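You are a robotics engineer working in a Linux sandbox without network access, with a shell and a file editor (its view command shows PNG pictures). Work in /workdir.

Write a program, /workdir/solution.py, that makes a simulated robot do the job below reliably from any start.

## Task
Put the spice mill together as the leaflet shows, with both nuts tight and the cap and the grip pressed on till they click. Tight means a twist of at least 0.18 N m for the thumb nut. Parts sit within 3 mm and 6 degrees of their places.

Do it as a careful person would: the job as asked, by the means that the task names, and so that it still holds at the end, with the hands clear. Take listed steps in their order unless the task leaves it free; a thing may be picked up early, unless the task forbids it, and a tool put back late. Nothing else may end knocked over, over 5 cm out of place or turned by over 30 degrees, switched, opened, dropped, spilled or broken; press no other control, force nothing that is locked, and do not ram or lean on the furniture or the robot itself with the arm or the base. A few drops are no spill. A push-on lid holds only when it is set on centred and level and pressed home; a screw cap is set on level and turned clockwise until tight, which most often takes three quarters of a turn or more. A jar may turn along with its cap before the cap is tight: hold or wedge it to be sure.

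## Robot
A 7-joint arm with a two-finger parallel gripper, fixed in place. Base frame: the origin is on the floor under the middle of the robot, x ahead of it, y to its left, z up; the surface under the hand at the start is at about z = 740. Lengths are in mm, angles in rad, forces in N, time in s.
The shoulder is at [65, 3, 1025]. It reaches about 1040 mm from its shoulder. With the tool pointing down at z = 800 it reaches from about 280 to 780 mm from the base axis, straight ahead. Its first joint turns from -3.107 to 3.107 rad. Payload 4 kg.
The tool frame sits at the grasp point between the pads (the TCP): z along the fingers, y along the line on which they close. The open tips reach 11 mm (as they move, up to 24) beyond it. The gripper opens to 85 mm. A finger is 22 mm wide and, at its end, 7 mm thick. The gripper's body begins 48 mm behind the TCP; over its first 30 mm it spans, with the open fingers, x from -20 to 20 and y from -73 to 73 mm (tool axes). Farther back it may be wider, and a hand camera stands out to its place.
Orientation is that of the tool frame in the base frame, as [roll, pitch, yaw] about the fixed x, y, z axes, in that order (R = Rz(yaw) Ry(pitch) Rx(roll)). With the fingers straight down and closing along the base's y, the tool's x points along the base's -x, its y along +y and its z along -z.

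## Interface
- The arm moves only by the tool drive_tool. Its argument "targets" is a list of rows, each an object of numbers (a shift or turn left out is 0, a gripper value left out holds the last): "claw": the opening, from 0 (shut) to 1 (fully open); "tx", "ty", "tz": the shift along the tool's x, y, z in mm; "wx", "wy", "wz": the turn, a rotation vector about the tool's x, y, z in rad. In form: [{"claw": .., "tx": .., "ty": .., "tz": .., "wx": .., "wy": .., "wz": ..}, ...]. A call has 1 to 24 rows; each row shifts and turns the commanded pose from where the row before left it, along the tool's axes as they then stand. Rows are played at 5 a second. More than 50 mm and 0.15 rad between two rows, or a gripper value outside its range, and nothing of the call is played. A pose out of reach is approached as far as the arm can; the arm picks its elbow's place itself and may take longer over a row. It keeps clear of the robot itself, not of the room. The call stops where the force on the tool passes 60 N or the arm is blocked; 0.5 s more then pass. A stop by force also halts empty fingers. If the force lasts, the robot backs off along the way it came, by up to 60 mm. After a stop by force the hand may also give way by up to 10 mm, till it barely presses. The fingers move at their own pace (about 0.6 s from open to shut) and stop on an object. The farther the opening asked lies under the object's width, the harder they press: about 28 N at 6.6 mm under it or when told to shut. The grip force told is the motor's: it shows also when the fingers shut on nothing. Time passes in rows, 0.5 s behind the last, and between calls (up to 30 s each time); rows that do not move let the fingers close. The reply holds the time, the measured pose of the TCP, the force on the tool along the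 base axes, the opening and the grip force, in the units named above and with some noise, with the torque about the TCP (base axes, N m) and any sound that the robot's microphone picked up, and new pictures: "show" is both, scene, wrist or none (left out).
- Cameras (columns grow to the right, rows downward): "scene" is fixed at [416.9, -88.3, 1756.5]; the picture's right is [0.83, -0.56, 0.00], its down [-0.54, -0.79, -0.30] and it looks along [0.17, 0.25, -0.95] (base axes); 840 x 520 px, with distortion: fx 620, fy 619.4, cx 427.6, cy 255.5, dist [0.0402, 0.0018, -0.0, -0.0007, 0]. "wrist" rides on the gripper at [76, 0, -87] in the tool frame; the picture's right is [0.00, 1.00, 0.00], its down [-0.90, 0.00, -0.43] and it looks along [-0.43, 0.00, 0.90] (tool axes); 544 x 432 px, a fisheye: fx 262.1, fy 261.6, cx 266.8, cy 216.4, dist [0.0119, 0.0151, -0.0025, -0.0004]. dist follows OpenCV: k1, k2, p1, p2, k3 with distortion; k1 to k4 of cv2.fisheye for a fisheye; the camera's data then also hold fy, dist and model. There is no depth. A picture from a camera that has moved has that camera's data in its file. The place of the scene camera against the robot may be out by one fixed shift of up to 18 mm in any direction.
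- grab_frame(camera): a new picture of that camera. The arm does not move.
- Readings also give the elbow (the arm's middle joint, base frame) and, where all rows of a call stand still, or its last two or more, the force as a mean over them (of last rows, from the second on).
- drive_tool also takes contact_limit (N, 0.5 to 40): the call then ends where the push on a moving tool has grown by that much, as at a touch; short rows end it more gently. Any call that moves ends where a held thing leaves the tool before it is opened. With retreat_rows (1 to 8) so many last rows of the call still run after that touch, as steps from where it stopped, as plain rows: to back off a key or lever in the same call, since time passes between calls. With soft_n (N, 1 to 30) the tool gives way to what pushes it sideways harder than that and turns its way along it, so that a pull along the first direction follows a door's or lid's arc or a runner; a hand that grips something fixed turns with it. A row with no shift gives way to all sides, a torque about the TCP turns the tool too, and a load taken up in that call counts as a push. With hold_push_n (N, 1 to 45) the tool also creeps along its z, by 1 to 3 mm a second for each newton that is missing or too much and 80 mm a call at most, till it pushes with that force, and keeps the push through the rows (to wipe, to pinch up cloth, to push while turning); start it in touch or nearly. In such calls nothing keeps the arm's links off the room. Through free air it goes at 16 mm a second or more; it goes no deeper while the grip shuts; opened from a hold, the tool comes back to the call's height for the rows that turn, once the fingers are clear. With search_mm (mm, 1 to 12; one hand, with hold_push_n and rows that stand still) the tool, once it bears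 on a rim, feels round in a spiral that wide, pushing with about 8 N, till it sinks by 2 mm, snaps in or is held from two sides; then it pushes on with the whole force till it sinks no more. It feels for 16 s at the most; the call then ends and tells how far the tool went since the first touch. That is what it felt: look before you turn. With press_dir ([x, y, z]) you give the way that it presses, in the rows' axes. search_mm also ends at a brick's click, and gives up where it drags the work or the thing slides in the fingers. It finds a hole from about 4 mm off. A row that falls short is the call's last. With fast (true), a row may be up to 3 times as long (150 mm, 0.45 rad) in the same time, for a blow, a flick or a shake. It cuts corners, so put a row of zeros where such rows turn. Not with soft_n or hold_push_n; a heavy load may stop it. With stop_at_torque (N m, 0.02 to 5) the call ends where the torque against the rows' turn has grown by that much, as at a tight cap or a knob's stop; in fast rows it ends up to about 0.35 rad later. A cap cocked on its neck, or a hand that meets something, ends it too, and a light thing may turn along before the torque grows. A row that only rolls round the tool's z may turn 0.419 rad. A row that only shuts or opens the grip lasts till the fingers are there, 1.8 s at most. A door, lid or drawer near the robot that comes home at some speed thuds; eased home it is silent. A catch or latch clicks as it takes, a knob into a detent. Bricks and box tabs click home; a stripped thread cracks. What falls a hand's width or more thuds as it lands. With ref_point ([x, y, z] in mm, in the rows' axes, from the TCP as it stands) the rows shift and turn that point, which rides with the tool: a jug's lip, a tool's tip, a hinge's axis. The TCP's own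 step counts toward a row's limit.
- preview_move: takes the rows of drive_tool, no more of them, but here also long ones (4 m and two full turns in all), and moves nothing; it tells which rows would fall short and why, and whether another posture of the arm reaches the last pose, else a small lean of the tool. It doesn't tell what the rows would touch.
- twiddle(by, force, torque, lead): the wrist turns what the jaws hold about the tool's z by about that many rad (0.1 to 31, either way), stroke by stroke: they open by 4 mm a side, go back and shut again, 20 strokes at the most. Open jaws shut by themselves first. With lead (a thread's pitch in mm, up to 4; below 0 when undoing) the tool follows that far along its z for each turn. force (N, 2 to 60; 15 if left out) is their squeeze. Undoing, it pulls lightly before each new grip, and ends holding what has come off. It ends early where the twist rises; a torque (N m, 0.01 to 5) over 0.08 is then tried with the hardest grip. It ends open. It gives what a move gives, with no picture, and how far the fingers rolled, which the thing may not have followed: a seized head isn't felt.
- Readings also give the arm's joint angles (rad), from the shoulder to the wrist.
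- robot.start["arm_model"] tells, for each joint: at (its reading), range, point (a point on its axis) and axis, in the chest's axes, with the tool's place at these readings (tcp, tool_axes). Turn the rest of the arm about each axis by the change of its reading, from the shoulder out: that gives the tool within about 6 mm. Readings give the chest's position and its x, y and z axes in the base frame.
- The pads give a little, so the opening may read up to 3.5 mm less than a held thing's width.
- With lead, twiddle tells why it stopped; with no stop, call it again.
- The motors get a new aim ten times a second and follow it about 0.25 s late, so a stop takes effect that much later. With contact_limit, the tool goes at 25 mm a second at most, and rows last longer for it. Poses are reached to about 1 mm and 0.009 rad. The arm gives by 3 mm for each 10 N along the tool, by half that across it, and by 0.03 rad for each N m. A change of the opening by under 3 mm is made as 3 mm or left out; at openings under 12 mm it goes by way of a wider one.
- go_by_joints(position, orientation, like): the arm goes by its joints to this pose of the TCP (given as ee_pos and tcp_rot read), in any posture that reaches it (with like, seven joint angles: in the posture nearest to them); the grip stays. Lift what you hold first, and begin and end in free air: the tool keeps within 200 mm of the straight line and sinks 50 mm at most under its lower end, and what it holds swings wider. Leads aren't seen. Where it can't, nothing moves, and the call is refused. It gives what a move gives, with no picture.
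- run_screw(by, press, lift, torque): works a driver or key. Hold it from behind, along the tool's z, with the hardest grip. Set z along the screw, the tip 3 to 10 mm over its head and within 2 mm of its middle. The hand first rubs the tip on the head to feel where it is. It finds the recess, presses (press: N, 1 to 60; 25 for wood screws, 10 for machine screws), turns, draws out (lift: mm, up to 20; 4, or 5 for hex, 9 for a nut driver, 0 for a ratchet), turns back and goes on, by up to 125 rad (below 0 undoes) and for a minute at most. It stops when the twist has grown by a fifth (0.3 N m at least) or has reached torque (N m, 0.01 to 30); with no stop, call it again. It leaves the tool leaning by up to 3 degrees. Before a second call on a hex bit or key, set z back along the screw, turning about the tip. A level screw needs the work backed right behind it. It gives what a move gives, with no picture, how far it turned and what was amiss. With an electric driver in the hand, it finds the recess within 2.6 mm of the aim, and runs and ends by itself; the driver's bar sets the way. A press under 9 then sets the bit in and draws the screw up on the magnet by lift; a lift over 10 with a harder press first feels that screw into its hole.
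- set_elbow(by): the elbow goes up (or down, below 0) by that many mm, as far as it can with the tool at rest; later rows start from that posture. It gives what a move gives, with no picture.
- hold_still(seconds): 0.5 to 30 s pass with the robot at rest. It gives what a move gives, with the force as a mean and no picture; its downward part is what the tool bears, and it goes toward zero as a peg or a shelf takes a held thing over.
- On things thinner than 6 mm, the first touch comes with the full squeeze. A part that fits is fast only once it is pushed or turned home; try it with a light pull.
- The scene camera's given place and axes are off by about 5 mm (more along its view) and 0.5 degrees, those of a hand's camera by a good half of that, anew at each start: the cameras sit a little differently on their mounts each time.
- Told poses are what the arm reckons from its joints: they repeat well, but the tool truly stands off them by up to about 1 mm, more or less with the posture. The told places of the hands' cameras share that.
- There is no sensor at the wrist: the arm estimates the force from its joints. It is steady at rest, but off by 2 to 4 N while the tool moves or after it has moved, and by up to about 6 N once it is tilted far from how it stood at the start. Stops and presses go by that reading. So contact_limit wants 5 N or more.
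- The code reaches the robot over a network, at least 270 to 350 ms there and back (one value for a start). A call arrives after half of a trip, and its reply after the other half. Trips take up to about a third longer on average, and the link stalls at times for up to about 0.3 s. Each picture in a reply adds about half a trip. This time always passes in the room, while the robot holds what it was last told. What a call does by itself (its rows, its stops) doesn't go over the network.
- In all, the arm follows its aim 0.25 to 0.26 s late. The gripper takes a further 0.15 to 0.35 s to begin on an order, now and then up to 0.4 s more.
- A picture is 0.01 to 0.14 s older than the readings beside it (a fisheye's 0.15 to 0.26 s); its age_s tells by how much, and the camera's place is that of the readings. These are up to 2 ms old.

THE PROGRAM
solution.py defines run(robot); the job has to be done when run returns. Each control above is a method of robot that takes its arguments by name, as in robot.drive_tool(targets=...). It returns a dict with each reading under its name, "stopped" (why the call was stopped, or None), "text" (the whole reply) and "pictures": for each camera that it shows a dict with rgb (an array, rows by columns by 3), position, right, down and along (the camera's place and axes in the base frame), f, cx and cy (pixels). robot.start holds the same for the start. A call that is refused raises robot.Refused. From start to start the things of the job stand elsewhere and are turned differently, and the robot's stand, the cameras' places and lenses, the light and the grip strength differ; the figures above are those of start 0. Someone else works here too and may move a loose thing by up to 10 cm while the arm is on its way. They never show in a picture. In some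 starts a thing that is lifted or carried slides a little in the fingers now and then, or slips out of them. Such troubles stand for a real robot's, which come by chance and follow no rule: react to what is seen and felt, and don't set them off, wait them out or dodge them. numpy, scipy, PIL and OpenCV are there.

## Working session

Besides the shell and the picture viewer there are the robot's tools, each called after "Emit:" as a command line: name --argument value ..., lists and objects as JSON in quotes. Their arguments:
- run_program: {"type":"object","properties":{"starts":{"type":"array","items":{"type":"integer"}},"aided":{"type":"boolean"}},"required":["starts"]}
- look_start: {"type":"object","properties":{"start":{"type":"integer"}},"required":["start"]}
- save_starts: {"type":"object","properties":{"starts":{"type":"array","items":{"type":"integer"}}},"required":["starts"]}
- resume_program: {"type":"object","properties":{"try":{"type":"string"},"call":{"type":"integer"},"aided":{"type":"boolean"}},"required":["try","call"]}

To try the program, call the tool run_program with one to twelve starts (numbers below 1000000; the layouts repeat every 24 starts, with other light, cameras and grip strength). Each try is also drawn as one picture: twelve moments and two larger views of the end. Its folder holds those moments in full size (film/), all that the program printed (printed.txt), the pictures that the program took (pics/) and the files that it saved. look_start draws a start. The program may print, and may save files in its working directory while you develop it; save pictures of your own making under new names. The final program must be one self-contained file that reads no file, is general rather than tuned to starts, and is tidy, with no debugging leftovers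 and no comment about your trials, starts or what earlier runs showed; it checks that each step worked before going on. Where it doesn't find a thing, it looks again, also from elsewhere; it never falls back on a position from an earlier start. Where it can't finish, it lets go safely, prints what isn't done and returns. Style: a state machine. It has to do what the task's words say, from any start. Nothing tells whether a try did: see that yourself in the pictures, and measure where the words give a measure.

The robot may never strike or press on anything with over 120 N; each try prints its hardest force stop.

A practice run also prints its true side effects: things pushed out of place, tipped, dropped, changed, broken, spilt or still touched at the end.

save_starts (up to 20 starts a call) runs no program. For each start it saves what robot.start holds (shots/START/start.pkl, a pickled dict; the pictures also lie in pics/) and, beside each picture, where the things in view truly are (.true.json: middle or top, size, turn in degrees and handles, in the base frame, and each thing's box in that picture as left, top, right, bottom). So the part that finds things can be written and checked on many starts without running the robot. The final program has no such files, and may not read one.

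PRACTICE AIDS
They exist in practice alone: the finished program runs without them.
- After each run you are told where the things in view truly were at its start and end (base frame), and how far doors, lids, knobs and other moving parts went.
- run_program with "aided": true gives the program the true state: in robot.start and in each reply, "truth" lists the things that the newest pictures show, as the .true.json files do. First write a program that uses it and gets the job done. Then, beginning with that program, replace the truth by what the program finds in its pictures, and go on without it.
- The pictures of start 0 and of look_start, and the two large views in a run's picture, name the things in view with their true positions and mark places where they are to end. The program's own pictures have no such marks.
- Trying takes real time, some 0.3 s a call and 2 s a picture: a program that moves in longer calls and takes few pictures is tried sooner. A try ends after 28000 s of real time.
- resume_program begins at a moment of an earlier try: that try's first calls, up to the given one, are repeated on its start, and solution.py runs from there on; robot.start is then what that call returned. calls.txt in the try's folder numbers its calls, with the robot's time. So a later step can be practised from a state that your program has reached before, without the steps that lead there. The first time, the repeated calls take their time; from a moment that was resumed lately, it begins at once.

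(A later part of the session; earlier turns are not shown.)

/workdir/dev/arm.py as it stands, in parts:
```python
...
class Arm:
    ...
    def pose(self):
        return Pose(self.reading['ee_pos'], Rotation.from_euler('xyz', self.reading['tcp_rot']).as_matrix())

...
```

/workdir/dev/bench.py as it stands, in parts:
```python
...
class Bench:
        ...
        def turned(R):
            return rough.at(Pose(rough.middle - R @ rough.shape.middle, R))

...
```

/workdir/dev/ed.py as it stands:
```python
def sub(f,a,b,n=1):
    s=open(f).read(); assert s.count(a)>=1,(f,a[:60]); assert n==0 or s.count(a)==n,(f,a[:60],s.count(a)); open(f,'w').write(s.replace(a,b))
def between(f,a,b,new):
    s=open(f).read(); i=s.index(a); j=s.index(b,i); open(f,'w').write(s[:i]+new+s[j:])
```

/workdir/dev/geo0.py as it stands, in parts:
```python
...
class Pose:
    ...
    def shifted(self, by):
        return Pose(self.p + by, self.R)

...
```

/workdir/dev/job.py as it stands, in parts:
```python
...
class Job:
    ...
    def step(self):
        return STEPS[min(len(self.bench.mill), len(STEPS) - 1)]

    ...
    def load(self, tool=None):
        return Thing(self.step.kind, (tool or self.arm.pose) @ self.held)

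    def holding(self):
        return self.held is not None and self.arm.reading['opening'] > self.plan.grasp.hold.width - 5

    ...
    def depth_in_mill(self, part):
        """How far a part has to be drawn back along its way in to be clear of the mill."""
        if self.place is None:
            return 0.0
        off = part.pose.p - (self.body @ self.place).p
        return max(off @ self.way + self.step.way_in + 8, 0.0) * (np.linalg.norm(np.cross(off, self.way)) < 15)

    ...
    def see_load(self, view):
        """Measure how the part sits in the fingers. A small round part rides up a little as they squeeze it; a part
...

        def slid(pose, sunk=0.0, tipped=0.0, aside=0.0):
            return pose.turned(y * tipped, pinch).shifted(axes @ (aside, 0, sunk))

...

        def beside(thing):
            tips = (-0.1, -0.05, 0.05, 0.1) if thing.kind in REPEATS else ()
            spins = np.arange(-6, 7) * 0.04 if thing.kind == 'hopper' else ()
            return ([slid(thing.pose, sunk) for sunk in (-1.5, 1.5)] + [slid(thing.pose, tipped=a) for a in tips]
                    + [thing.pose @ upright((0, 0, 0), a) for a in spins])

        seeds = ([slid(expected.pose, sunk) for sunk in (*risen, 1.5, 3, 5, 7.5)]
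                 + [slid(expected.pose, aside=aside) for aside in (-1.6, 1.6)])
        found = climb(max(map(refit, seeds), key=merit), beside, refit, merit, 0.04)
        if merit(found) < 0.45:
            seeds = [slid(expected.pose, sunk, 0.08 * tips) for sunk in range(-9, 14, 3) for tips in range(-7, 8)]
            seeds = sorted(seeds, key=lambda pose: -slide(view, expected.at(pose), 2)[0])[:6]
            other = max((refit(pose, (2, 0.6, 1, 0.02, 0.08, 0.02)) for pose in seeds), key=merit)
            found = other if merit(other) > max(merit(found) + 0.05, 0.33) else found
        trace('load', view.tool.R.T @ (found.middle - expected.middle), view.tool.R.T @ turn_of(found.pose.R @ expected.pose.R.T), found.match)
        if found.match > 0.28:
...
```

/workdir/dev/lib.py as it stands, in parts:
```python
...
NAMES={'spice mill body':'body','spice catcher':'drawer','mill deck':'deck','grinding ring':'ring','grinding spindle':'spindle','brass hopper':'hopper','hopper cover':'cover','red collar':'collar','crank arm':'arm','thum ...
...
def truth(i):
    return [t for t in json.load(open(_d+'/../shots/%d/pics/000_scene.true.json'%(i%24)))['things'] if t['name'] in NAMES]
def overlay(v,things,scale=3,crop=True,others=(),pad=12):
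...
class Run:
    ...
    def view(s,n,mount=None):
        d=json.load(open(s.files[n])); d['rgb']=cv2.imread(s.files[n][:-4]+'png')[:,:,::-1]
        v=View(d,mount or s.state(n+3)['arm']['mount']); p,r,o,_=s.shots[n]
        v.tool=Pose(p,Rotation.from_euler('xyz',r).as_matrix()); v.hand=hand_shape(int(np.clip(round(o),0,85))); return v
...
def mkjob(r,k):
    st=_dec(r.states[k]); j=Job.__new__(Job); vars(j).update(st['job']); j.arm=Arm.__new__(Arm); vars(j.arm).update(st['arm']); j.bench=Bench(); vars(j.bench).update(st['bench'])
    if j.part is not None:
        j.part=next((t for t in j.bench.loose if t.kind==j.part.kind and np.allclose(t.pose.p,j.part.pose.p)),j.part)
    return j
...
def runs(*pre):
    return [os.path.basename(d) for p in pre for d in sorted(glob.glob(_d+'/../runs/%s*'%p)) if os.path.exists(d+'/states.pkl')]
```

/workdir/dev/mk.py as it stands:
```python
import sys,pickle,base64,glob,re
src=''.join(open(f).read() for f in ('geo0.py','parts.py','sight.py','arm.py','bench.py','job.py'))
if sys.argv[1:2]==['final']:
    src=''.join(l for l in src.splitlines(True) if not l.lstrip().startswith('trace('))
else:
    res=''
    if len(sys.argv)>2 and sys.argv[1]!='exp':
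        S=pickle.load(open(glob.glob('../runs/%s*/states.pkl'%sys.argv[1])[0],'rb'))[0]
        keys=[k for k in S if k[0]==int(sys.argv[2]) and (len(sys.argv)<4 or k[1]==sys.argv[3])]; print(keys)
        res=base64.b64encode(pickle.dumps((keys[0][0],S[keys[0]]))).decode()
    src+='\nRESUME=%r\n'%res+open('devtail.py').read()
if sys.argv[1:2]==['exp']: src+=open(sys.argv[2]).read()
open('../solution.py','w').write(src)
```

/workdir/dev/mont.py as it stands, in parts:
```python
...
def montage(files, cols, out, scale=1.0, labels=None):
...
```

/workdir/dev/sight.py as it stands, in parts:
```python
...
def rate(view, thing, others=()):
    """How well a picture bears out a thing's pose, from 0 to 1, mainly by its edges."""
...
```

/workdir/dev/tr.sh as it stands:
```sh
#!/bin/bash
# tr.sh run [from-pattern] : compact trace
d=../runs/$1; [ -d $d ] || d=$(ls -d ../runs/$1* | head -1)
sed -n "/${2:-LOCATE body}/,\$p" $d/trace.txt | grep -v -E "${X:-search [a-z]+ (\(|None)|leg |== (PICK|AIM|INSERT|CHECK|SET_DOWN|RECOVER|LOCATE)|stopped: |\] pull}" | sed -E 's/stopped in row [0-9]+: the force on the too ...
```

View /workdir/dev/m1.png

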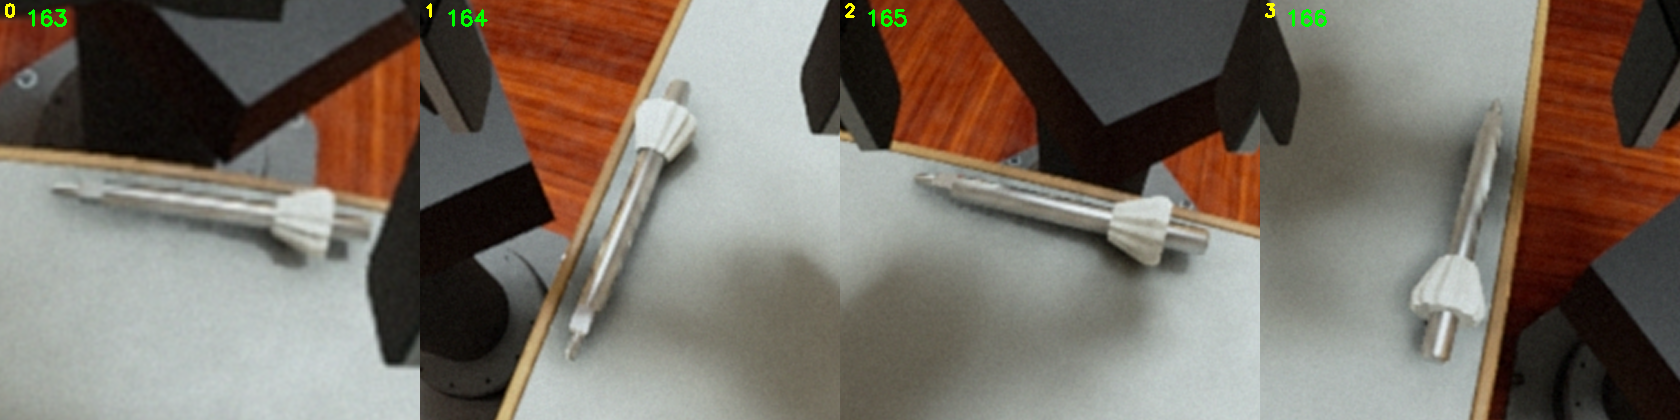

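```bash
cd /workdir/dev; python mk.py exp drop.py; python -m py_compile ../solution.py && echo ok; python -m pyflakes ../solution.py 2>/dev/null | head
```

```text
ok
```

Emit:
run_program --starts '[5,9,14,21,23]' --aided true

```text
start 5: the program ran to its end; ended at 1509 s after 345 calls; force stops 0; side effects: none; picture: runs/025_start5/film.png
truly, at the start (base frame, mm): spice mill body middle [612.0, -139.0, 792.0], turned -153.0 degrees; spice catcher middle [661.0, 185.0, 762.0], turned -95.0 degrees; mill deck middle [753.0, 138.0, 756.0], turned -95.0 degrees; grinding ring middle [567.0, 93.0, 755.0], turned -95.0 degrees; grinding spindle middle [651.0, 76.0, 805.0], turned -95.0 degrees; brass hopper middle [744.0, -370.0, 767.0], turned -90.0 degrees; hopper cover middle [654.0, -310.0, 750.0], turned -90.0 degrees; red collar middle [654.0, -390.0, 750.0], turned -90.0 degrees; crank arm middle [562.0, -329.0, 756.0], turned -90.0 degrees; thumb nut middle [579.0, 232.0, 752.0], turned -95.0 degrees; thumb nut middle [574.0, 170.0, 752.0], turned -95.0 degrees; spindle cap middle [654.0, -450.0, 753.0], turned -90.0 degrees; crank grip middle [623.0, -456.0, 758.0], turned 54.0 degrees
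truly, at the end (base frame, mm): spice mill body middle [543.0, -110.0, 792.0], turned -102.0 degrees; spice catcher middle [531.0, -107.0, 771.0], turned -103.0 degrees; mill deck middle [544.0, -109.0, 821.0], turned -102.0 degrees; grinding ring middle [544.0, -109.0, 822.0], turned -109.0 degrees; grinding spindle middle [543.0, -110.0, 856.0], turned -100.0 degrees; brass hopper middle [543.0, -110.0, 854.0], turned -102.0 degrees; hopper cover middle [543.0, -110.0, 881.0], turned -59.0 degrees; red collar middle [543.0, -110.0, 891.0], turned -67.0 degrees; crank arm middle [483.0, -169.0, 762.0], turned -98.0 degrees; thumb nut middle [528.0, -176.0, 843.0], turned -154.0 degrees; thumb nut middle [558.0, -43.0, 843.0], turned -156.0 degrees; spindle cap middle [654.0, -450.0, 753.0], turned -90.0 degrees; crank grip middle [623.0, -456.0, 758.0], turned 55.0 degrees; blue mill tray middle [652.0, -370.0, 746.0], turned -90.0 degrees
body: DROP the held thing left the tool
spice catcher: it does not go in
spice catcher: DROP the held thing left the tool
grinding ring: DROP the held thing left the tool
grinding ring: it is not home
second thumb nut: DROP the held thing left the tool
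crank arm: DROP the held thing left the tool
crank arm: it is not home
crank arm: it is not where it seemed to be
crank arm: there is no way to take it
crank arm: there is no way to take it
crank arm: there is no way to take it
crank arm: there is no way to take it
crank arm: there is no way to take it
crank arm: there is no way to take it
crank arm: it found no way there; nothing moved
crank arm: there is no way to take it
crank arm: there is no way to take it
crank arm: there is no way to take it
Not done: crank arm, spindle cap, crank grip

start 9: the program ran to its end; ended at 1569 s after 322 calls; force stops 0; side effects: none; picture: runs/025_start9/film.png
truly, at the start (base frame, mm): spice mill body middle [574.0, -469.0, 792.0], turned -150.0 degrees; spice catcher middle [770.0, -245.0, 762.0], turned -135.0 degrees; mill deck middle [810.0, -341.0, 756.0], turned -135.0 degrees; grinding ring middle [639.0, -255.0, 755.0], turned -135.0 degrees; grinding spindle middle [692.0, -322.0, 805.0], turned -135.0 degrees; brass hopper middle [441.0, -682.0, 767.0], turned -135.0 degrees; hopper cover middle [420.0, -576.0, 750.0], turned -135.0 degrees; red collar middle [363.0, -632.0, 750.0], turned -135.0 degrees; crank arm middle [322.0, -560.0, 756.0], turned -146.0 degrees; thumb nut middle [737.0, -156.0, 752.0], turned -135.0 degrees; thumb nut middle [694.0, -200.0, 752.0], turned -135.0 degrees; spindle cap middle [321.0, -675.0, 753.0], turned -135.0 degrees; crank grip middle [255.0, -516.0, 753.0], turned -10.0 degrees
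truly, at the end (base frame, mm): spice mill body middle [442.0, -316.0, 792.0], turned -130.0 degrees; spice catcher middle [432.0, -308.0, 771.0], turned -130.0 degrees; mill deck middle [441.0, -316.0, 821.0], turned -130.0 degrees; grinding ring middle [442.0, -316.0, 822.0], turned -180.0 degrees; grinding spindle middle [442.0, -316.0, 856.0], turned -130.0 degrees; brass hopper middle [441.0, -317.0, 854.0], turned -130.0 degrees; hopper cover middle [442.0, -317.0, 881.0], turned -107.0 degrees; red collar middle [410.0, -290.0, 787.0], turned -103.0 degrees; crank arm middle [322.0, -560.0, 756.0], turned -146.0 degrees; thumb nut middle [398.0, -369.0, 843.0], turned 130.0 degrees; thumb nut middle [485.0, -264.0, 843.0], turned 176.0 degrees; spindle cap middle [321.0, -675.0, 753.0], turned -135.0 degrees; crank grip middle [255.0, -516.0, 753.0], turned -10.0 degrees
body: DROP the held thing left the tool
spice catcher: DROP the held thing left the tool
deck: DROP the held thing left the tool
grinding ring: DROP the held thing left the tool
hopper: DROP the held thing left the tool
red collar: DROP the held thing left the tool
red collar: it is not home
red collar: it is not where it seemed to be
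red collar: it is not where it seemed to be
red collar: there is no way to take it
red collar: there is no way to take it
red collar: there is no way to take it
red collar: there is no way to take it
red collar: there is no way to take it
red collar: there is no way to take it
red collar: there is no way to take it
red collar: there is no way to take it
red collar: there is no way to take it
Not done: red collar, crank arm, spindle cap, crank grip

start 14: the program ran to its end; ended at 2101 s after 432 calls; force stops 0; side effects: mill lid on the floor; picture: runs/025_start14/film.png
truly, at the start (base frame, mm): spice mill body middle [706.0, 28.0, 792.0], turned -28.0 degrees; spice catcher middle [664.0, 338.0, 762.0], turned -94.0 degrees; mill deck middle [757.0, 291.0, 756.0], turned -94.0 degrees; grinding ring middle [572.0, 244.0, 755.0], turned -94.0 degrees; grinding spindle middle [656.0, 228.0, 805.0], turned -94.0 degrees; brass hopper middle [752.0, -216.0, 767.0], turned -90.0 degrees; hopper cover middle [662.0, -156.0, 750.0], turned -90.0 degrees; red collar middle [661.0, -236.0, 750.0], turned -90.0 degrees; crank arm middle [570.0, -174.0, 756.0], turned -90.0 degrees; thumb nut middle [581.0, 383.0, 752.0], turned -94.0 degrees; thumb nut middle [577.0, 321.0, 752.0], turned -94.0 degrees; spindle cap middle [661.0, -296.0, 753.0], turned -90.0 degrees; crank grip middle [560.0, -435.0, 753.0], turned 106.0 degrees; teal mill tray middle [666.0, 297.0, 749.0], turned -94.0 degrees
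truly, at the end (base frame, mm): spice mill body middle [563.0, 43.0, 792.0], turned -86.0 degrees; spice catcher middle [550.0, 41.0, 771.0], turned -86.0 degrees; mill deck middle [564.0, 42.0, 821.0], turned -86.0 degrees; grinding ring middle [564.0, 42.0, 822.0], turned -158.0 degrees; grinding spindle middle [563.0, 43.0, 856.0], turned -87.0 degrees; brass hopper middle [563.0, 43.0, 854.0], turned -86.0 degrees; red collar middle [661.0, -236.0, 750.0], turned -90.0 degrees; crank arm middle [570.0, -174.0, 756.0], turned -90.0 degrees; thumb nut middle [558.0, 110.0, 843.0], turned 173.0 degrees; thumb nut middle [568.0, -25.0, 843.0], turned -135.0 degrees; spindle cap middle [661.0, -296.0, 753.0], turned -90.0 degrees; crank grip middle [560.0, -435.0, 753.0], turned 106.0 degrees; blue mill tray middle [660.0, -216.0, 746.0], turned -90.0 degrees; spice mill leaflet middle [927.0, 30.0, 873.0], turned -90.0 degrees; teal mill tray middle [666.0, 297.0, 749.0], turned -94.0 degrees
body: DROP the held thing left the tool
spice catcher: DROP the held thing left the tool
grinding ring: stopped in row 7: the held thing left the tool; the commanded pose is now the measured one
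grinding ring: DROP the held thing left the tool
hopper: DROP the held thing left the tool
first thumb nut: stopped in row 3: the held thing left the tool; the commanded pose is now the measured one
second thumb nut: DROP the held thing left the tool
hopper cover: DROP the held thing left the tool
hopper cover: it is not home
hopper cover: it is not where it seemed to be
hopper cover: it is not where it seemed to be
hopper cover: it is not where it seemed to be
hopper cover: it is not where it seemed to be
hopper cover: it is not where it seemed to be
hopper cover: it is not where it seemed to be
hopper cover: it is not where it seemed to be
hopper cover: it is not where it seemed to be
hopper cover: it is not where it seemed to be
hopper cover: it is not where it seemed to be
hopper cover: it is not where it seemed to be
Not done: hopper cover, red collar, crank arm, spindle cap, crank grip

start 21: the program ran to its end; ended at 1556 s after 400 calls; force stops 0; side effects: none; picture: runs/025_start21/film.png
truly, at the start (base frame, mm): spice mill body middle [472.0, 440.0, 792.0], turned -111.0 degrees; spice catcher middle [304.0, 699.0, 762.0], turned -48.0 degrees; mill deck middle [402.0, 734.0, 756.0], turned -48.0 degrees; grinding ring middle [307.0, 568.0, 755.0], turned -48.0 degrees; grinding spindle middle [377.0, 617.0, 805.0], turned -48.0 degrees; brass hopper middle [760.0, 364.0, 767.0], turned -45.0 degrees; hopper cover middle [654.0, 343.0, 750.0], turned -45.0 degrees; red collar middle [711.0, 286.0, 750.0], turned -45.0 degrees; crank arm middle [650.0, 222.0, 756.0], turned 4.0 degrees; thumb nut middle [213.0, 672.0, 752.0], turned -48.0 degrees; thumb nut middle [255.0, 626.0, 752.0], turned -48.0 degrees; spindle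 cap middle [754.0, 244.0, 753.0], turned -45.0 degrees; crank grip middle [658.0, 94.0, 753.0], turned -133.0 degrees
truly, at the end (base frame, mm): spice mill body middle [391.0, 373.0, 792.0], turned -42.0 degrees; spice catcher middle [382.0, 364.0, 771.0], turned -42.0 degrees; mill deck middle [391.0, 374.0, 821.0], turned -42.0 degrees; grinding ring middle [391.0, 374.0, 822.0], turned -76.0 degrees; brass hopper middle [391.0, 373.0, 854.0], turned -42.0 degrees; hopper cover middle [391.0, 373.0, 881.0], turned 3.0 degrees; red collar middle [391.0, 373.0, 891.0], turned 44.0 degrees; crank arm middle [418.0, 347.0, 905.0], turned -43.0 degrees; thumb nut middle [441.0, 327.0, 843.0], turned -143.0 degrees; thumb nut middle [340.0, 418.0, 843.0], turned -125.0 degrees; spindle cap middle [391.0, 373.0, 915.0], turned 17.0 degrees; crank grip middle [447.0, 321.0, 920.0], turned 103.0 degrees; teal mill tray middle [334.0, 673.0, 749.0], turned -48.0 degrees; blue mill tray middle [696.0, 299.0, 746.0], turned -45.0 degrees
spice catcher: DROP the held thing left the tool
deck: DROP the held thing left the tool
second thumb nut: it has shifted in the fingers
second thumb nut: it has shifted in the fingers
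red collar: DROP the held thing left the tool
crank arm: something is in the way of the fingers
crank arm: it is not where it seemed to be
crank arm: DROP the held thing left the tool
crank grip: DROP the held thing left the tool
The mill is put together.

start 23: the program ran to its end; ended at 1736 s after 378 calls; force stops 0; side effects: mill cap is still touched; picture: runs/025_start23/film.png
truly, at the start (base frame, mm): spice mill body middle [587.0, -25.0, 792.0], turned -175.0 degrees; spice catcher middle [665.0, 278.0, 762.0], turned -96.0 degrees; mill deck middle [756.0, 228.0, 756.0], turned -96.0 degrees; grinding ring middle [569.0, 188.0, 755.0], turned -96.0 degrees; grinding spindle middle [652.0, 169.0, 805.0], turned -96.0 degrees; brass hopper middle [747.0, -246.0, 767.0], turned -94.0 degrees; hopper cover middle [661.0, -180.0, 750.0], turned -94.0 degrees; red collar middle [656.0, -260.0, 750.0], turned -94.0 degrees; crank arm middle [557.0, -267.0, 756.0], turned -63.0 degrees; thumb nut middle [584.0, 327.0, 752.0], turned -96.0 degrees; thumb nut middle [577.0, 266.0, 752.0], turned -96.0 degrees; spindle cap middle [652.0, -320.0, 753.0], turned -94.0 degrees; crank grip middle [549.0, -435.0, 753.0], turned -139.0 degrees; tea towel middle [442.0, -599.0, 764.0], its own corners [[556.0, -615.0, 741.0], [463.0, -570.0, 741.0], [324.0, -645.0, 741.0], [390.0, -558.0, 741.0]], 19% lying open; blue mill tray middle [655.0, -240.0, 746.0], turned -94.0 degrees
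truly, at the end (base frame, mm): spice mill body middle [563.0, 0.0, 792.0], turned -90.0 degrees; spice catcher middle [549.0, 0.0, 771.0], turned -90.0 degrees; mill deck middle [564.0, 1.0, 821.0], turned -90.0 degrees; grinding ring middle [564.0, 1.0, 822.0], turned -115.0 degrees; grinding spindle middle [563.0, -1.0, 856.0], turned -91.0 degrees; brass hopper middle [564.0, -1.0, 854.0], turned -91.0 degrees; hopper cover middle [563.0, -1.0, 881.0], turned -63.0 degrees; red collar middle [564.0, -1.0, 891.0], turned -60.0 degrees; crank arm middle [563.0, -39.0, 903.0], turned -91.0 degrees; thumb nut middle [563.0, -68.0, 843.0], turned 78.0 degrees; thumb nut middle [563.0, 68.0, 843.0], turned -174.0 degrees; spindle cap middle [95.0, -2.0, 148.0], turned 155.0 degrees; crank grip middle [549.0, -435.0, 753.0], turned -139.0 degrees; blue mill tray middle [655.0, -240.0, 746.0], turned -94.0 degrees; spice mill leaflet middle [927.0, -20.0, 873.0], turned -90.0 degrees; teal mill tray middle [665.0, 238.0, 749.0], turned -96.0 degrees
body: DROP the held thing left the tool
spice catcher: it is not clearly where it was
second thumb nut: DROP the held thing left the tool
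hopper cover: DROP the held thing left the tool
red collar: DROP the held thing left the tool
crank arm: stopped in row 3: the held thing left the tool; the commanded pose is now the measured one
spindle cap: DROP the held thing left the tool
spindle cap: it is not home
spindle cap: there is no way to take it
spindle cap: it is not where it seemed to be
spindle cap: there is no way to take it
spindle cap: there is no way to take it
spindle cap: there is no way to take it
spindle cap: there is no way to take it
spindle cap: there is no way to take it
spindle cap: there is no way to take it
spindle cap: there is no way to take it
spindle cap: there is no way to take it
spindle cap: there is no way to take it
Not done: spindle cap, crank grip
```

```bash
cd /workdir/dev; X='search [a-z]+ (\(|None)|== (PICK|INSERT|CHECK|SET_DOWN|RECOVER|LOCATE)|stopped: |\] pull' ./tr.sh 025_start5 "LOCATE spice" | head -24; echo ...; ./tr.sh 025_start5 "DROP arm" | head -24; echo; ./tr.sh 025_start21 "LOCATE second" | head -16;  echo ...; X='search [a-z]+ (\(|None)|== (PICK|INSERT|CHECK|SET_DOWN|RECOVER|LOCATE)|stopped: |\] pull' ./tr.sh 025_start21 "LOCATE crank arm" | head -24
```

```text
[36] close [660.96 185.12 762.44] [-1.55 -0.14 0.55] -94.85 0.02 0.61
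[36] grasp [627.39 187.97 775.91] ([-0.01 -0.15 0. ], -0.40) 35.50 False ([-0.03 -0.15 0. ], 0.01)
[38] leg 8 [0. 0.33 -1.72] (0.30, 0.80, 1.30)
[39] leg 0 [0.81 0.03 0.09] (0.60, -0.70, 1.40)
[40] closed [-0.82 0. 0.07] 17.70 42.20 (0.40, -0.70, 1.50)
[41] == AIM spice catcher t=192
[43] load [-0.18 -0.46 2.55] [0. 0.01 -0. ] 0.55
[43] mill [542.81 -109.81 740.34] [-0.23 -0.56 -0.04] -0.08 0.56
[45] leg 59 [-0.06 0.25 -1.83] (-0.80, -0.70, -0.70)
[46] leg 54 [0.16 -0.57 -0.33] (0.20, -0.10, -0.50)
[48] in 50.42 [0.01 -53.3 14.32] (-0.40, 0.20, -0.40) TOUCH
[48] SETBACK it does not go in 
[50] == AIM spice catcher t=209
[51] DROP drawer AIM [436. -86. 861.] [0. -109. 120.]
[51] SETBACK DROP the held thing left the tool 
[54] == SURVEY spice catcher t=217
[55] TRUTH [([428.0, -85.0, 757.0], 0)]
[55] == EXAMINE spice catcher t=219
[58] examined 3 [429.73 -85.56 757. ] [-0.3 0.34 -0.11] -101.47 0.00 0.54
[58] grasp [396.71 -78.86 770.48] ([-0.03 -0.15 0. ], 0.03) 35.50 False ([-0.03 -0.15 0. ], 0.01)
[60] leg 8 [0.06 0.33 0.11] (0.60, -0.50, 1.70)
[61] leg 0 [-0.01 -0.24 -0.48] (0.40, 0.30, 1.90)
[62] closed [-0.09 -0. -0.3 ] 17.70 43.00 (0.60, 0.30, 2.30)
[63] == AIM spice catcher t=257
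...
[261] DROP arm INSERT [541. -111. 954.] [1. -3. 215.]
[261] SETBACK DROP the held thing left the tool 
[265] TRUTH [([483.0, -169.0, 762.0], 90)]
[265] mill [543.83 -110.84 739.87] [-0.96 -0.26 -0. ] 0.29 0.86
[265] check [0.06 -0.57 155.69] 0.21 0.08 0.15 (0.15, 0.15, 0.16, 0.16, 0.18, 0.19)
[265] SETBACK it is not home 
[268] square 2.19 0.58
[268] == EXAMINE crank arm t=1168
[271] examined 3 [575.94 -143.59 846.12] [40.56 3.39 -60.54] 80.73 86.21 0.34
[271] SETBACK it is not where it seemed to be 
[273] == SURVEY crank arm t=1190
[275] square 0.79 0.55
[275] == EXAMINE crank arm t=1212
[278] examined 3 [483.35 -170.06 762.13] [3.17 -34.44 -2.27] -98.15 91.96 0.57
[278] SETBACK there is no way to take it 
[281] square 1.21 0.56
[281] == EXAMINE crank arm t=1244
[284] examined 2 [483.6 -169.93 762.01] [0.26 0.13 -0.11] -98.33 92.12 0.60
[284] SETBACK there is no way to take it 
[287] square 1.94 0.59
[287] == EXAMINE crank arm t=1274
[290] examined 2 [483.59 -169.99 761.91] [-0.01 -0.06 -0.1 ] -98.13 92.75 0.59
[290] SETBACK there is no way to take it 
[293] square 1.99 0.57

[171] close [212.89 673. 751.8 ] [0.91 0.04 -0.03] 6.56 0.00 0.80
[171] grasp [212.89 673. 771. ] ([0. -0. 0.], 0.34) 43.30 False ([0. 0. 0.], 0.12)
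[175] closed [-0.58 -0. 0.1 ] 24.10 40.40 (0.50, -1.10, 0.20)
[178] load [-1.89 -1.02 -1.31] [-0. -0. 0.] 0.74
[178] mill [389.56 373.89 739.9 ] [-0.91 -0.2 -0.02] 0.22 0.78
[178] SETBACK it has shifted in the fingers 
[180] load [0.09 0.21 -0.36] [0. -0. -0.] 0.75
[180] mill [389.51 373.56 739.88] [-0.05 -0.32 -0.02] -0.01 0.84
[180] SETBACK it has shifted in the fingers 
[182] load [-0.36 -0.27 0.26] [-0. 0. -0.] 0.77
[184] down 0.00 (0.30, -2.00, 0.10)
[186] TRUTH [([470.0, 229.0, 747.0], 0), ([340.0, 418.0, 843.0], 0)]
[186] == EXAMINE second thumb nut t=754
[189] examined 3 [469.44 229.01 747.25] [0.08 0.78 -0.04] -21.05 0.00 0.62
[189] grasp [469.44 229.01 766.45] ([0. 0. 0.], -0.09) 43.30 False ([0. 0. 0.], 0.13)
[196] closed [-0.44 0. 0.05] 24.10 39.70 (1.70, -1.00, -0.40)
...
[255] square 7.20 0.61
[256] close [648.73 222.09 755.79] [-0.54 0.03 0.12] 4.71 0.01 0.70
[256] grasp [611.83 219.05 770.34] ([0. 0. 0.], -0.30) 30.80 False ([-0. 0. 0.], -1.45)
[258] leg 8 [-0.73 -0.65 -0.34] (0.80, -2.50, -0.10)
[262] leg 0 [-0.53 -0.35 4.96] (-0.30, -2.70, 1.10)
[262] SETBACK something is in the way of the fingers 
[265] TRUTH [([680.0, 300.0, 756.0], 0)]
[265] square 8.39 0.60
[265] == EXAMINE crank arm t=1137
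[268] examined 3 [624.82 195.82 753.99] [-23.91 -26.27 -1.79] -44.94 110.92 0.21
[268] SETBACK it is not where it seemed to be 
[270] == SURVEY crank arm t=1159
[272] square 8.99 0.66
[272] == EXAMINE crank arm t=1182
[275] examined 3 [679.33 300.51 755.6 ] [0.11 -1.29 -0.02] 8.17 0.00 0.73
[275] grasp [642.68 295.25 770.14] ([-0. -0. 0.], -0.33) 39.80 False ([0. 0. 0.], -1.42)
[277] leg 8 [-1.08 -0.65 -0.74] (0.40, -1.90, -0.60)
[278] leg 0 [0.22 -0.35 0.26] (-0.20, -1.30, -0.70)
[279] closed [-0.28 -0. 0.56] 22.00 39.70 (0.60, -0.90, -0.70)
[280] == AIM crank arm t=1211
[281] DROP arm AIM [419. 329. 931.] [51. -14. 191.]
[281] SETBACK DROP the held thing left the tool 
[284] == SURVEY crank arm t=1223
[285] TRUTH [([559.0, 198.0, 751.0], 90)]
```

```bash
cd /workdir/dev; ./tr.sh 025_start5 "DROP arm" | grep -B3 -A4 "no way there"; n=$(grep "no way there" ../runs/025_start5/trace.txt | head -1 | sed 's/\[\([0-9]*\)\].*/\1/'); grep -E "^\[($((n-1))|$((n+1))|$((n+2))|$((n+3)))\]" ../runs/025_start5/calls.log | sed -E 's/\| (ft_force|mean force|moment|grip_force|chest [a-z]*):[^|]*//g' | cut -c1-330; ./tr.sh 025_start21 "DROP arm" | head -22; cat > t40.py <<'E'
from lib import *
ims=[]
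for name,n in (('025_start5',41),):
    r=Run(name); j=mkjob(r,(n,'AIM')); v=r.view(n+2); j.arm.reading={'opening':17.7}; t0=j.load(v.tool); j.see_load(v); t1=j.load(v.tool)
    print(rate(v,t0),rate(v,t1),v.tool.R.T@(t1.middle-t0.middle), t1.pose((0,-41.5,19.8))-t0.pose((0,-41.5,19.8)), t1.middle, [t for t in r.truth[n+2]['things'] if 'catcher' in t['name']] if isinstance(r.truth[n+2],dict) else [t for t in r.truth[n+2] if 'catcher' in t['name']])
    ims+=[overlay(v,[t],2.6) for t in (t0,t1)]
montage(ims,2,'m1.png')
E
python t40.py
```

```text
[305] == EXAMINE crank arm t=1366
[308] examined 2 [483.9 -170.58 761.78] [0.42 -0.59 -0.62] -98.24 90.59 0.55
[308] SETBACK there is no way to take it 
[312] SETBACK it found no way there; nothing moved 
[317] square -0.17 0.55
[317] == EXAMINE crank arm t=1417
[320] examined 2 [496.43 -172.11 761.99] [12.52 -1.54 0.21] -98.26 87.82 0.63
[320] SETBACK there is no way to take it 
[311] drive_tool {} 5 -> time_s: 1395.3 | ee_pos: [425.9, -134.3, 1030.9] | tcp_rot: [2.642, -0.035, 1.124] | opening: 85.1 | joint angles: [0.7, 1.035, 2.351, 2.152, 1.967, -1.691, -0.33] | elbow: [349.1, 222.0, 1235.9] | joints allow a turn about the tool's z of: [2.793, -4.363] 
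[313] drive_tool {} 2 -> time_s: 1396.8 | ee_pos: [426.0, -134.6, 1030.7] | tcp_rot: [2.642, -0.036, 1.124] | opening: 85.1 | joint angles: [0.7, 1.035, 2.349, 2.152, 1.965, -1.691, -0.328] | elbow: [349.1, 222.0, 1235.9] | joints allow a turn about the tool's z of: [2.793, -4.363] 
[314] drive_tool {} 5 -> time_s: 1398.6 | ee_pos: [408.3, -127.3, 1065.4] | tcp_rot: [2.642, -0.036, 1.126] | opening: 85.1 | joint angles: [0.785, 0.944, 2.423, 2.1, 2.072, -1.672, -0.379] | elbow: [313.9, 231.0, 1268.0] | joints allow a turn about the tool's z of: [2.793, -4.189] 
[315] drive_tool {} 2 -> time_s: 1399.8 | ee_pos: [408.3, -127.3, 1065.4] | tcp_rot: [2.642, -0.035, 1.124] | opening: 85.1 | joint angles: [0.785, 0.946, 2.423, 2.1, 2.072, -1.674, -0.379] | elbow: [315.1, 231.1, 1268.1] | joints allow a turn about the tool's z of: [2.793, -4.189] 
[281] DROP arm AIM [419. 329. 931.] [51. -14. 191.]
[281] SETBACK DROP the held thing left the tool 
[284] == SURVEY crank arm t=1223
[285] TRUTH [([559.0, 198.0, 751.0], 90)]
[286] square 8.21 0.64
[286] == EXAMINE crank arm t=1244
[289] examined 3 [557.75 197.95 750.52] [-1.54 -1.43 -0.39] 161.80 90.77 0.68
[289] grasp [512.91 187.93 764.48] ([0.93 -0.37 0. ], 0.91) 23.80 True ([0.58 -0.03 0. ], -1.91)
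[293] closed [0.24 0. 0.41] 5.90 38.30 (2.50, -1.60, -0.30)
[296] load [-2.76 0.26 0.88] [0. -0.06 0.03] 0.57
[298] down 0.07 (0.60, -1.40, -0.20)
[300] TRUTH [([496.0, 161.0, 751.0], 0)]
[301] square 7.62 0.44
[301] == EXAMINE crank arm t=1294
[304] examined 3 [495.09 161.47 751. ] [-0.29 1.95 0.1 ] -10.99 0.00 0.73
[304] grasp [458.75 168.53 765.54] ([0. -0. 0.], -0.59) 39.80 False ([0. 0. 0.], -1.44)
[308] closed [-0.18 -0. -0.24] 22.00 39.90 (0.20, -1.70, -1.50)
[310] load [0.1 -0.08 1.76] [0.01 -0.05 -0. ] 0.73
[310] mill [390.55 373.73 739.79] [0.25 -0.2 0.01] -0.59 0.76
[310] guide [-0.65 -0.98 168.41] 0.08 0.56
[314] in 1.15 [-0.14 -0.82 156.95] (1.20, -1.20, 0.00) TOUCH
[317] TRUTH [([419.0, 346.0, 903.0], 8)]
0.2998475305735512 0.5510266944633208 [-0.18 -0.46  2.55] [ 0.25  0.31 -2.96] [469.04 -92.63 778.76] [{'name': 'spice catcher', 'centre': [468.0, -93.0, 781.0], 'size': [102.0, 69.0, 34.0], 'yaw': -102.0, 'tilt': 0, 'foot_top_z': [764.0, 798.0]}]
```

View /workdir/dev/m1.png

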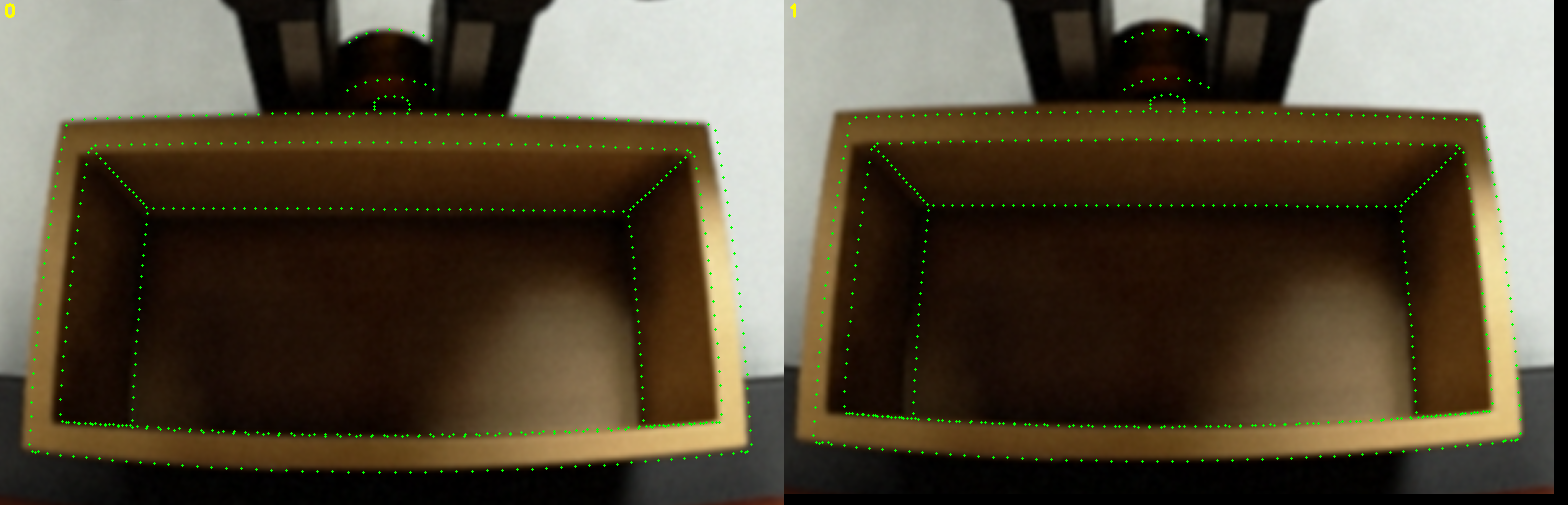

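```bash
cd /workdir/dev; cat > t41.py <<'E'
from lib import *
import sys
out={}
for name in runs(*sys.argv[2:]):
    r=Run(name); ks=sorted(r.states)
    for k in ks:
        if k[1] not in ('AIM','SET_DOWN'): continue
        end=next((q[0] for q in ks if q[0]>k[0]),None)
        ns=[n for n in sorted(r.files) if k[0]<n<=(end or 0)]
        if not ns: continue
        j=mkjob(r,k); n=ns[0]; v=r.view(n); j.arm.reading={'opening':r.shots[n][2]}
        if not j.holding() or j.step.kind not in os.environ.get('K',j.step.kind): continue
        t0=j.load(v.tool); j.see_load(v); t1=j.load(v.tool); T=None
        if n in r.truth:
            T=[t['centre'] for t in (r.truth[n]['things'] if isinstance(r.truth[n],dict) else r.truth[n]) if NAMES.get(t['name'])==j.step.kind]
            T=min(T,key=lambda c:np.linalg.norm(c-t1.middle)) if T else None
        out[name,n]=(j.step.kind,v.tool.R.T@(t1.middle-t0.middle),rate(v,t1),None if T is None else t1.middle-T)
pickle.dump(out,open(sys.argv[1],'wb'))
E
cat > t42.py <<'E'
import pickle,numpy as np,sys,glob
np.set_printoptions(precision=1,suppress=True)
A,B=({k:v for f in glob.glob(p+'?.pkl') for k,v in pickle.load(open(f,'rb')).items()} for p in sys.argv[1:3])
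print(len(A),len(B),np.mean([a[2] for a in A.values()]),np.mean([b[2] for b in B.values()]))
for k,a in A.items():
    b=B[k]
    if np.linalg.norm(a[1]-b[1])>0.7 or b[2]<0.36: print(k[0][:12],k[1],a[0],a[1],round(a[2],2),a[3],'->',b[1],round(b[2],2),b[3])
E
(python t41.py la1.pkl 022 024 & python t41.py la2.pkl 023 025; wait); python - <<'E'
from ed import *
sub('job.py',"""        def slid(pose, sunk=0.0, tipped=0.0, aside=0.0):
            return pose.turned(y * tipped, pinch).shifted(axes @ (aside, 0, sunk))""","""        def slid(pose, sunk=0.0, tipped=0.0, aside=(0, 0)):
            return pose.turned(y * tipped, pinch).shifted(axes @ (*aside, sunk))""")
sub('job.py',"for aside in (-1.6, 1.6)])","for aside in ((-1.6, 0), (1.6, 0), (0, -1.3), (0, 1.3))])")
sub('job.py',"self.step.way_in + 8, 0.0)","self.step.way_in + 13, 0.0)")
E
(python t41.py lb1.pkl 022 024 & python t41.py lb2.pkl 023 025; wait); python t42.py la lb
```

```text
361 361 0.6321468791546477 0.6359489197644195
022_start34 70 spindle [-0.5  0.9 -1.5] 0.5 None -> [-0.4  1.2  0. ] 0.53 None
022_start34 162 collar [-0.2  1.  -2.4] 0.54 None -> [-0.6  1.3 -1.7] 0.56 None
022_start36 70 spindle [-0.8 -0.8 -1.5] 0.54 None -> [-0.1 -0.9 -0. ] 0.51 None
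022_start36 162 collar [ 0.1 -0.4 -1.7] 0.58 None -> [-0.3 -0.8 -0.8] 0.58 None
022_start40 72 spindle [-0.3 -0.  -0. ] 0.39 None -> [0.5 0.9 0. ] 0.47 None
022_start40 226 grip [-1.3 -1.  -1. ] 0.73 None -> [-0.4 -1.1 -1.8] 0.71 None
022_start42 164 collar [-0.4 -0.5 -0. ] 0.64 None -> [-0.2 -0.9 -0.6] 0.66 None
022_start42 179 arm [ 0.4  1.4 -1.4] 0.66 None -> [ 0.3  1.4 -0.2] 0.63 None
022_start43 167 collar [-0.1  0.5 -2.3] 0.56 None -> [-0.5  1.2 -1.5] 0.59 None
022_start44 19 body [-2.6 -0.4  0. ] 0.54 None -> [-0.2 -0.5  0. ] 0.45 None
022_start44 46 deck [0. 0. 0.] 0.13 None -> [-1.3  1.7 -0.2] 0.4 None
024_start14 208 nut [-1.3  0.4 -9.5] 0.64 [ 1.1 -0.5  9.3] -> [-0.1  1.3 -0. ] 0.47 [ 2.4 -1.3 -0.2]
024_start14 210 nut [-0.4  0.4  0.2] 0.6 [ 2.2 -0.7 -1.8] -> [-0.1  1.2 -0.1] 0.62 [ 2.5 -1.5 -1.5]
024_start14 269 nut [-0.1  0.5 -0.5] 0.44 [1.1 0.1 0.4] -> [-0.1  1.1 -0.2] 0.46 [ 1.5 -0.4  0.1]
024_start14 282 nut [-0.1  0.1 -0.7] 0.45 [-0.3 -0.7  1.1] -> [-0.1 -1.4 -0.1] 0.49 [ 1.2 -0.7  0.6]
024_start14 321 nut [-0.1 -0.  -0.5] 0.46 [ 0.3 -0.1  1.6] -> [-0.1  1.1  0.1] 0.48 [ 0.9 -1.   1. ]
024_start14 334 nut [ 0.   0.3 -0.1] 0.42 [0.3 0.6 1. ] -> [-0.1  1.1  0.2] 0.47 [ 0.6 -0.1  0.7]
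024_start14 527 collar [-0.3 -0.2  1. ] 0.59 [ 0.8 -0.2  0.9] -> [-0.  -0.5  0.2] 0.58 [1.  0.2 1.7]
024_start5 38 drawer [-1.4  0.1 -0.3] 0.31 [ 1.4 -1.5  3.8] -> [-1.4  0.1 -0.3] 0.31 [ 1.4 -1.5  3.8]
024_start5 55 drawer [0. 0. 0.] 0.16 [ 1.7 -2.7  6.7] -> [0. 0. 0.] 0.16 [ 1.7 -2.7  6.7]
023_start213 29 drawer [-0.6 -0.7  1.5] 0.48 None -> [ 0.1 -1.   0.2] 0.46 None
023_start214 69 spindle [-0.7  0.7  3. ] 0.55 None -> [-0.3  1.4 -0. ] 0.54 None
023_start214 163 collar [-0.2  1.  -2.5] 0.58 None -> [-0.6  1.3 -1.7] 0.6 None
023_start216 30 drawer [ 0.1 -0.8 -1. ] 0.51 None -> [ 0.2 -0.9 -0.3] 0.47 None
023_start216 72 spindle [-0.3 -0.2 -0. ] 0.41 None -> [ 0.1 -1.   0. ] 0.53 None
023_start216 166 collar [-0.3 -0.7  0.5] 0.62 None -> [-0.  -1.1 -0.1] 0.65 None
023_start218 129 spindle [-0.4 -0.8  1.5] 0.5 None -> [-0.2 -1.1  0. ] 0.48 None
025_start21 107 ring [-1.3 -0.9  0.4] 0.6 [-0.6 -0.2  0.2] -> [-0.7 -1.2 -0.4] 0.59 [-0.4  0.5  1. ]
025_start21 198 nut [ 1.5 -1.  -0.4] 0.71 [-1.1 -0.5  0.5] -> [ 0.4 -1.1  1. ] 0.69 [-1.9 -1.3 -0.9]
025_start23 30 body [-0.3 -0.8 -1.5] 0.45 [-0.9  0.2 -4.4] -> [ 0.1  0.7 -6.4] 0.57 [0.6 0.7 0.5]
025_start5 123 spindle [-0.2  0.7 -1.5] 0.53 [-1.5  0.4  1.5] -> [-0.6  1.4 -0. ] 0.51 [-1.8 -0.3 -0. ]
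025_start5 194 nut [-2.   0.6  1.4] 0.64 [ 0.9 -0.5 -1.3] -> [-0.6  1.2 -0.5] 0.61 [ 1.5 -0.3  1.1]
025_start9 135 spindle [-0.3  0.  -0. ] 0.49 [-1.6  1.5 -0.8] -> [-0.5  0.8 -0. ] 0.54 [-2.1  0.9 -0.8]
```

```bash
cd /workdir/dev; ls; wc -l geo0.py parts.py sight.py arm.py bench.py job.py; cat mk.py; python mk.py; wc /workdir/solution.py
```

```text
arm.py
base.py
bench.py
bench_b.txt
col.py
devtail.py
dims.py
drop.py
e1.py
e10.py
e11.py
e12.py
e13.py
e14.py
e2.py
e3.py
e4.py
e5.py
e6.py
e7.py
e8.py
e9.py
ed.py
exp1.py
exp2.py
fing.py
fing2.py
fit.pkl
geo.py
geo0.py
job.py
job_b.txt
job_old.txt
la1.pkl
la2.pkl
lb1.pkl
lb2.pkl
lib.py
m1.png
m2.png
m3.png
mk.py
mk.sh
mont.py
o1.txt
o2.txt
ov.py
parts.py
show.py
sight.py
sight_b.txt
sight_old.py
st1.py
st2.py
t.png
t1.py
t10.py
t11.py
t12.py
t13.py
t14.py
t15.py
t16.py
t17.py
t18.py
t19.py
t2.py
t20.py
t21.py
t22.py
t23.py
t24.py
t25.py
t26.py
t27.py
t28.py
t29.py
t3.py
t30.py
t31.py
t32.py
t33.py
t34.py
t35.py
t36.py
t37.py
t38.py
t39.py
t4.py
t40.py
t41.py
t42.py
t5.py
t6.py
t7.py
t8.py
t9.py
tr.sh
why.py
zoom.py
   300 geo0.py
   130 parts.py
   392 sight.py
   196 arm.py
   283 bench.py
   858 job.py
  2159 total
import sys,pickle,base64,glob,re
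src=''.join(open(f).read() for f in ('geo0.py','parts.py','sight.py','arm.py','bench.py','job.py'))
if sys.argv[1:2]==['final']:
    src=''.join(l for l in src.splitlines(True) if not l.lstrip().startswith('trace('))
else:
    res=''
    if len(sys.argv)>2 and sys.argv[1]!='exp':
        S=pickle.load(open(glob.glob('../runs/%s*/states.pkl'%sys.argv[1])[0],'rb'))[0]
        keys=[k for k in S if k[0]==int(sys.argv[2]) and (len(sys.argv)<4 or k[1]==sys.argv[3])]; print(keys)
        res=base64.b64encode(pickle.dumps((keys[0][0],S[keys[0]]))).decode()
    src+='\nRESUME=%r\n'%res+open('devtail.py').read()
if sys.argv[1:2]==['exp']: src+=open(sys.argv[2]).read()
open('../solution.py','w').write(src)
  2229  13592 111779 /workdir/solution.py
```

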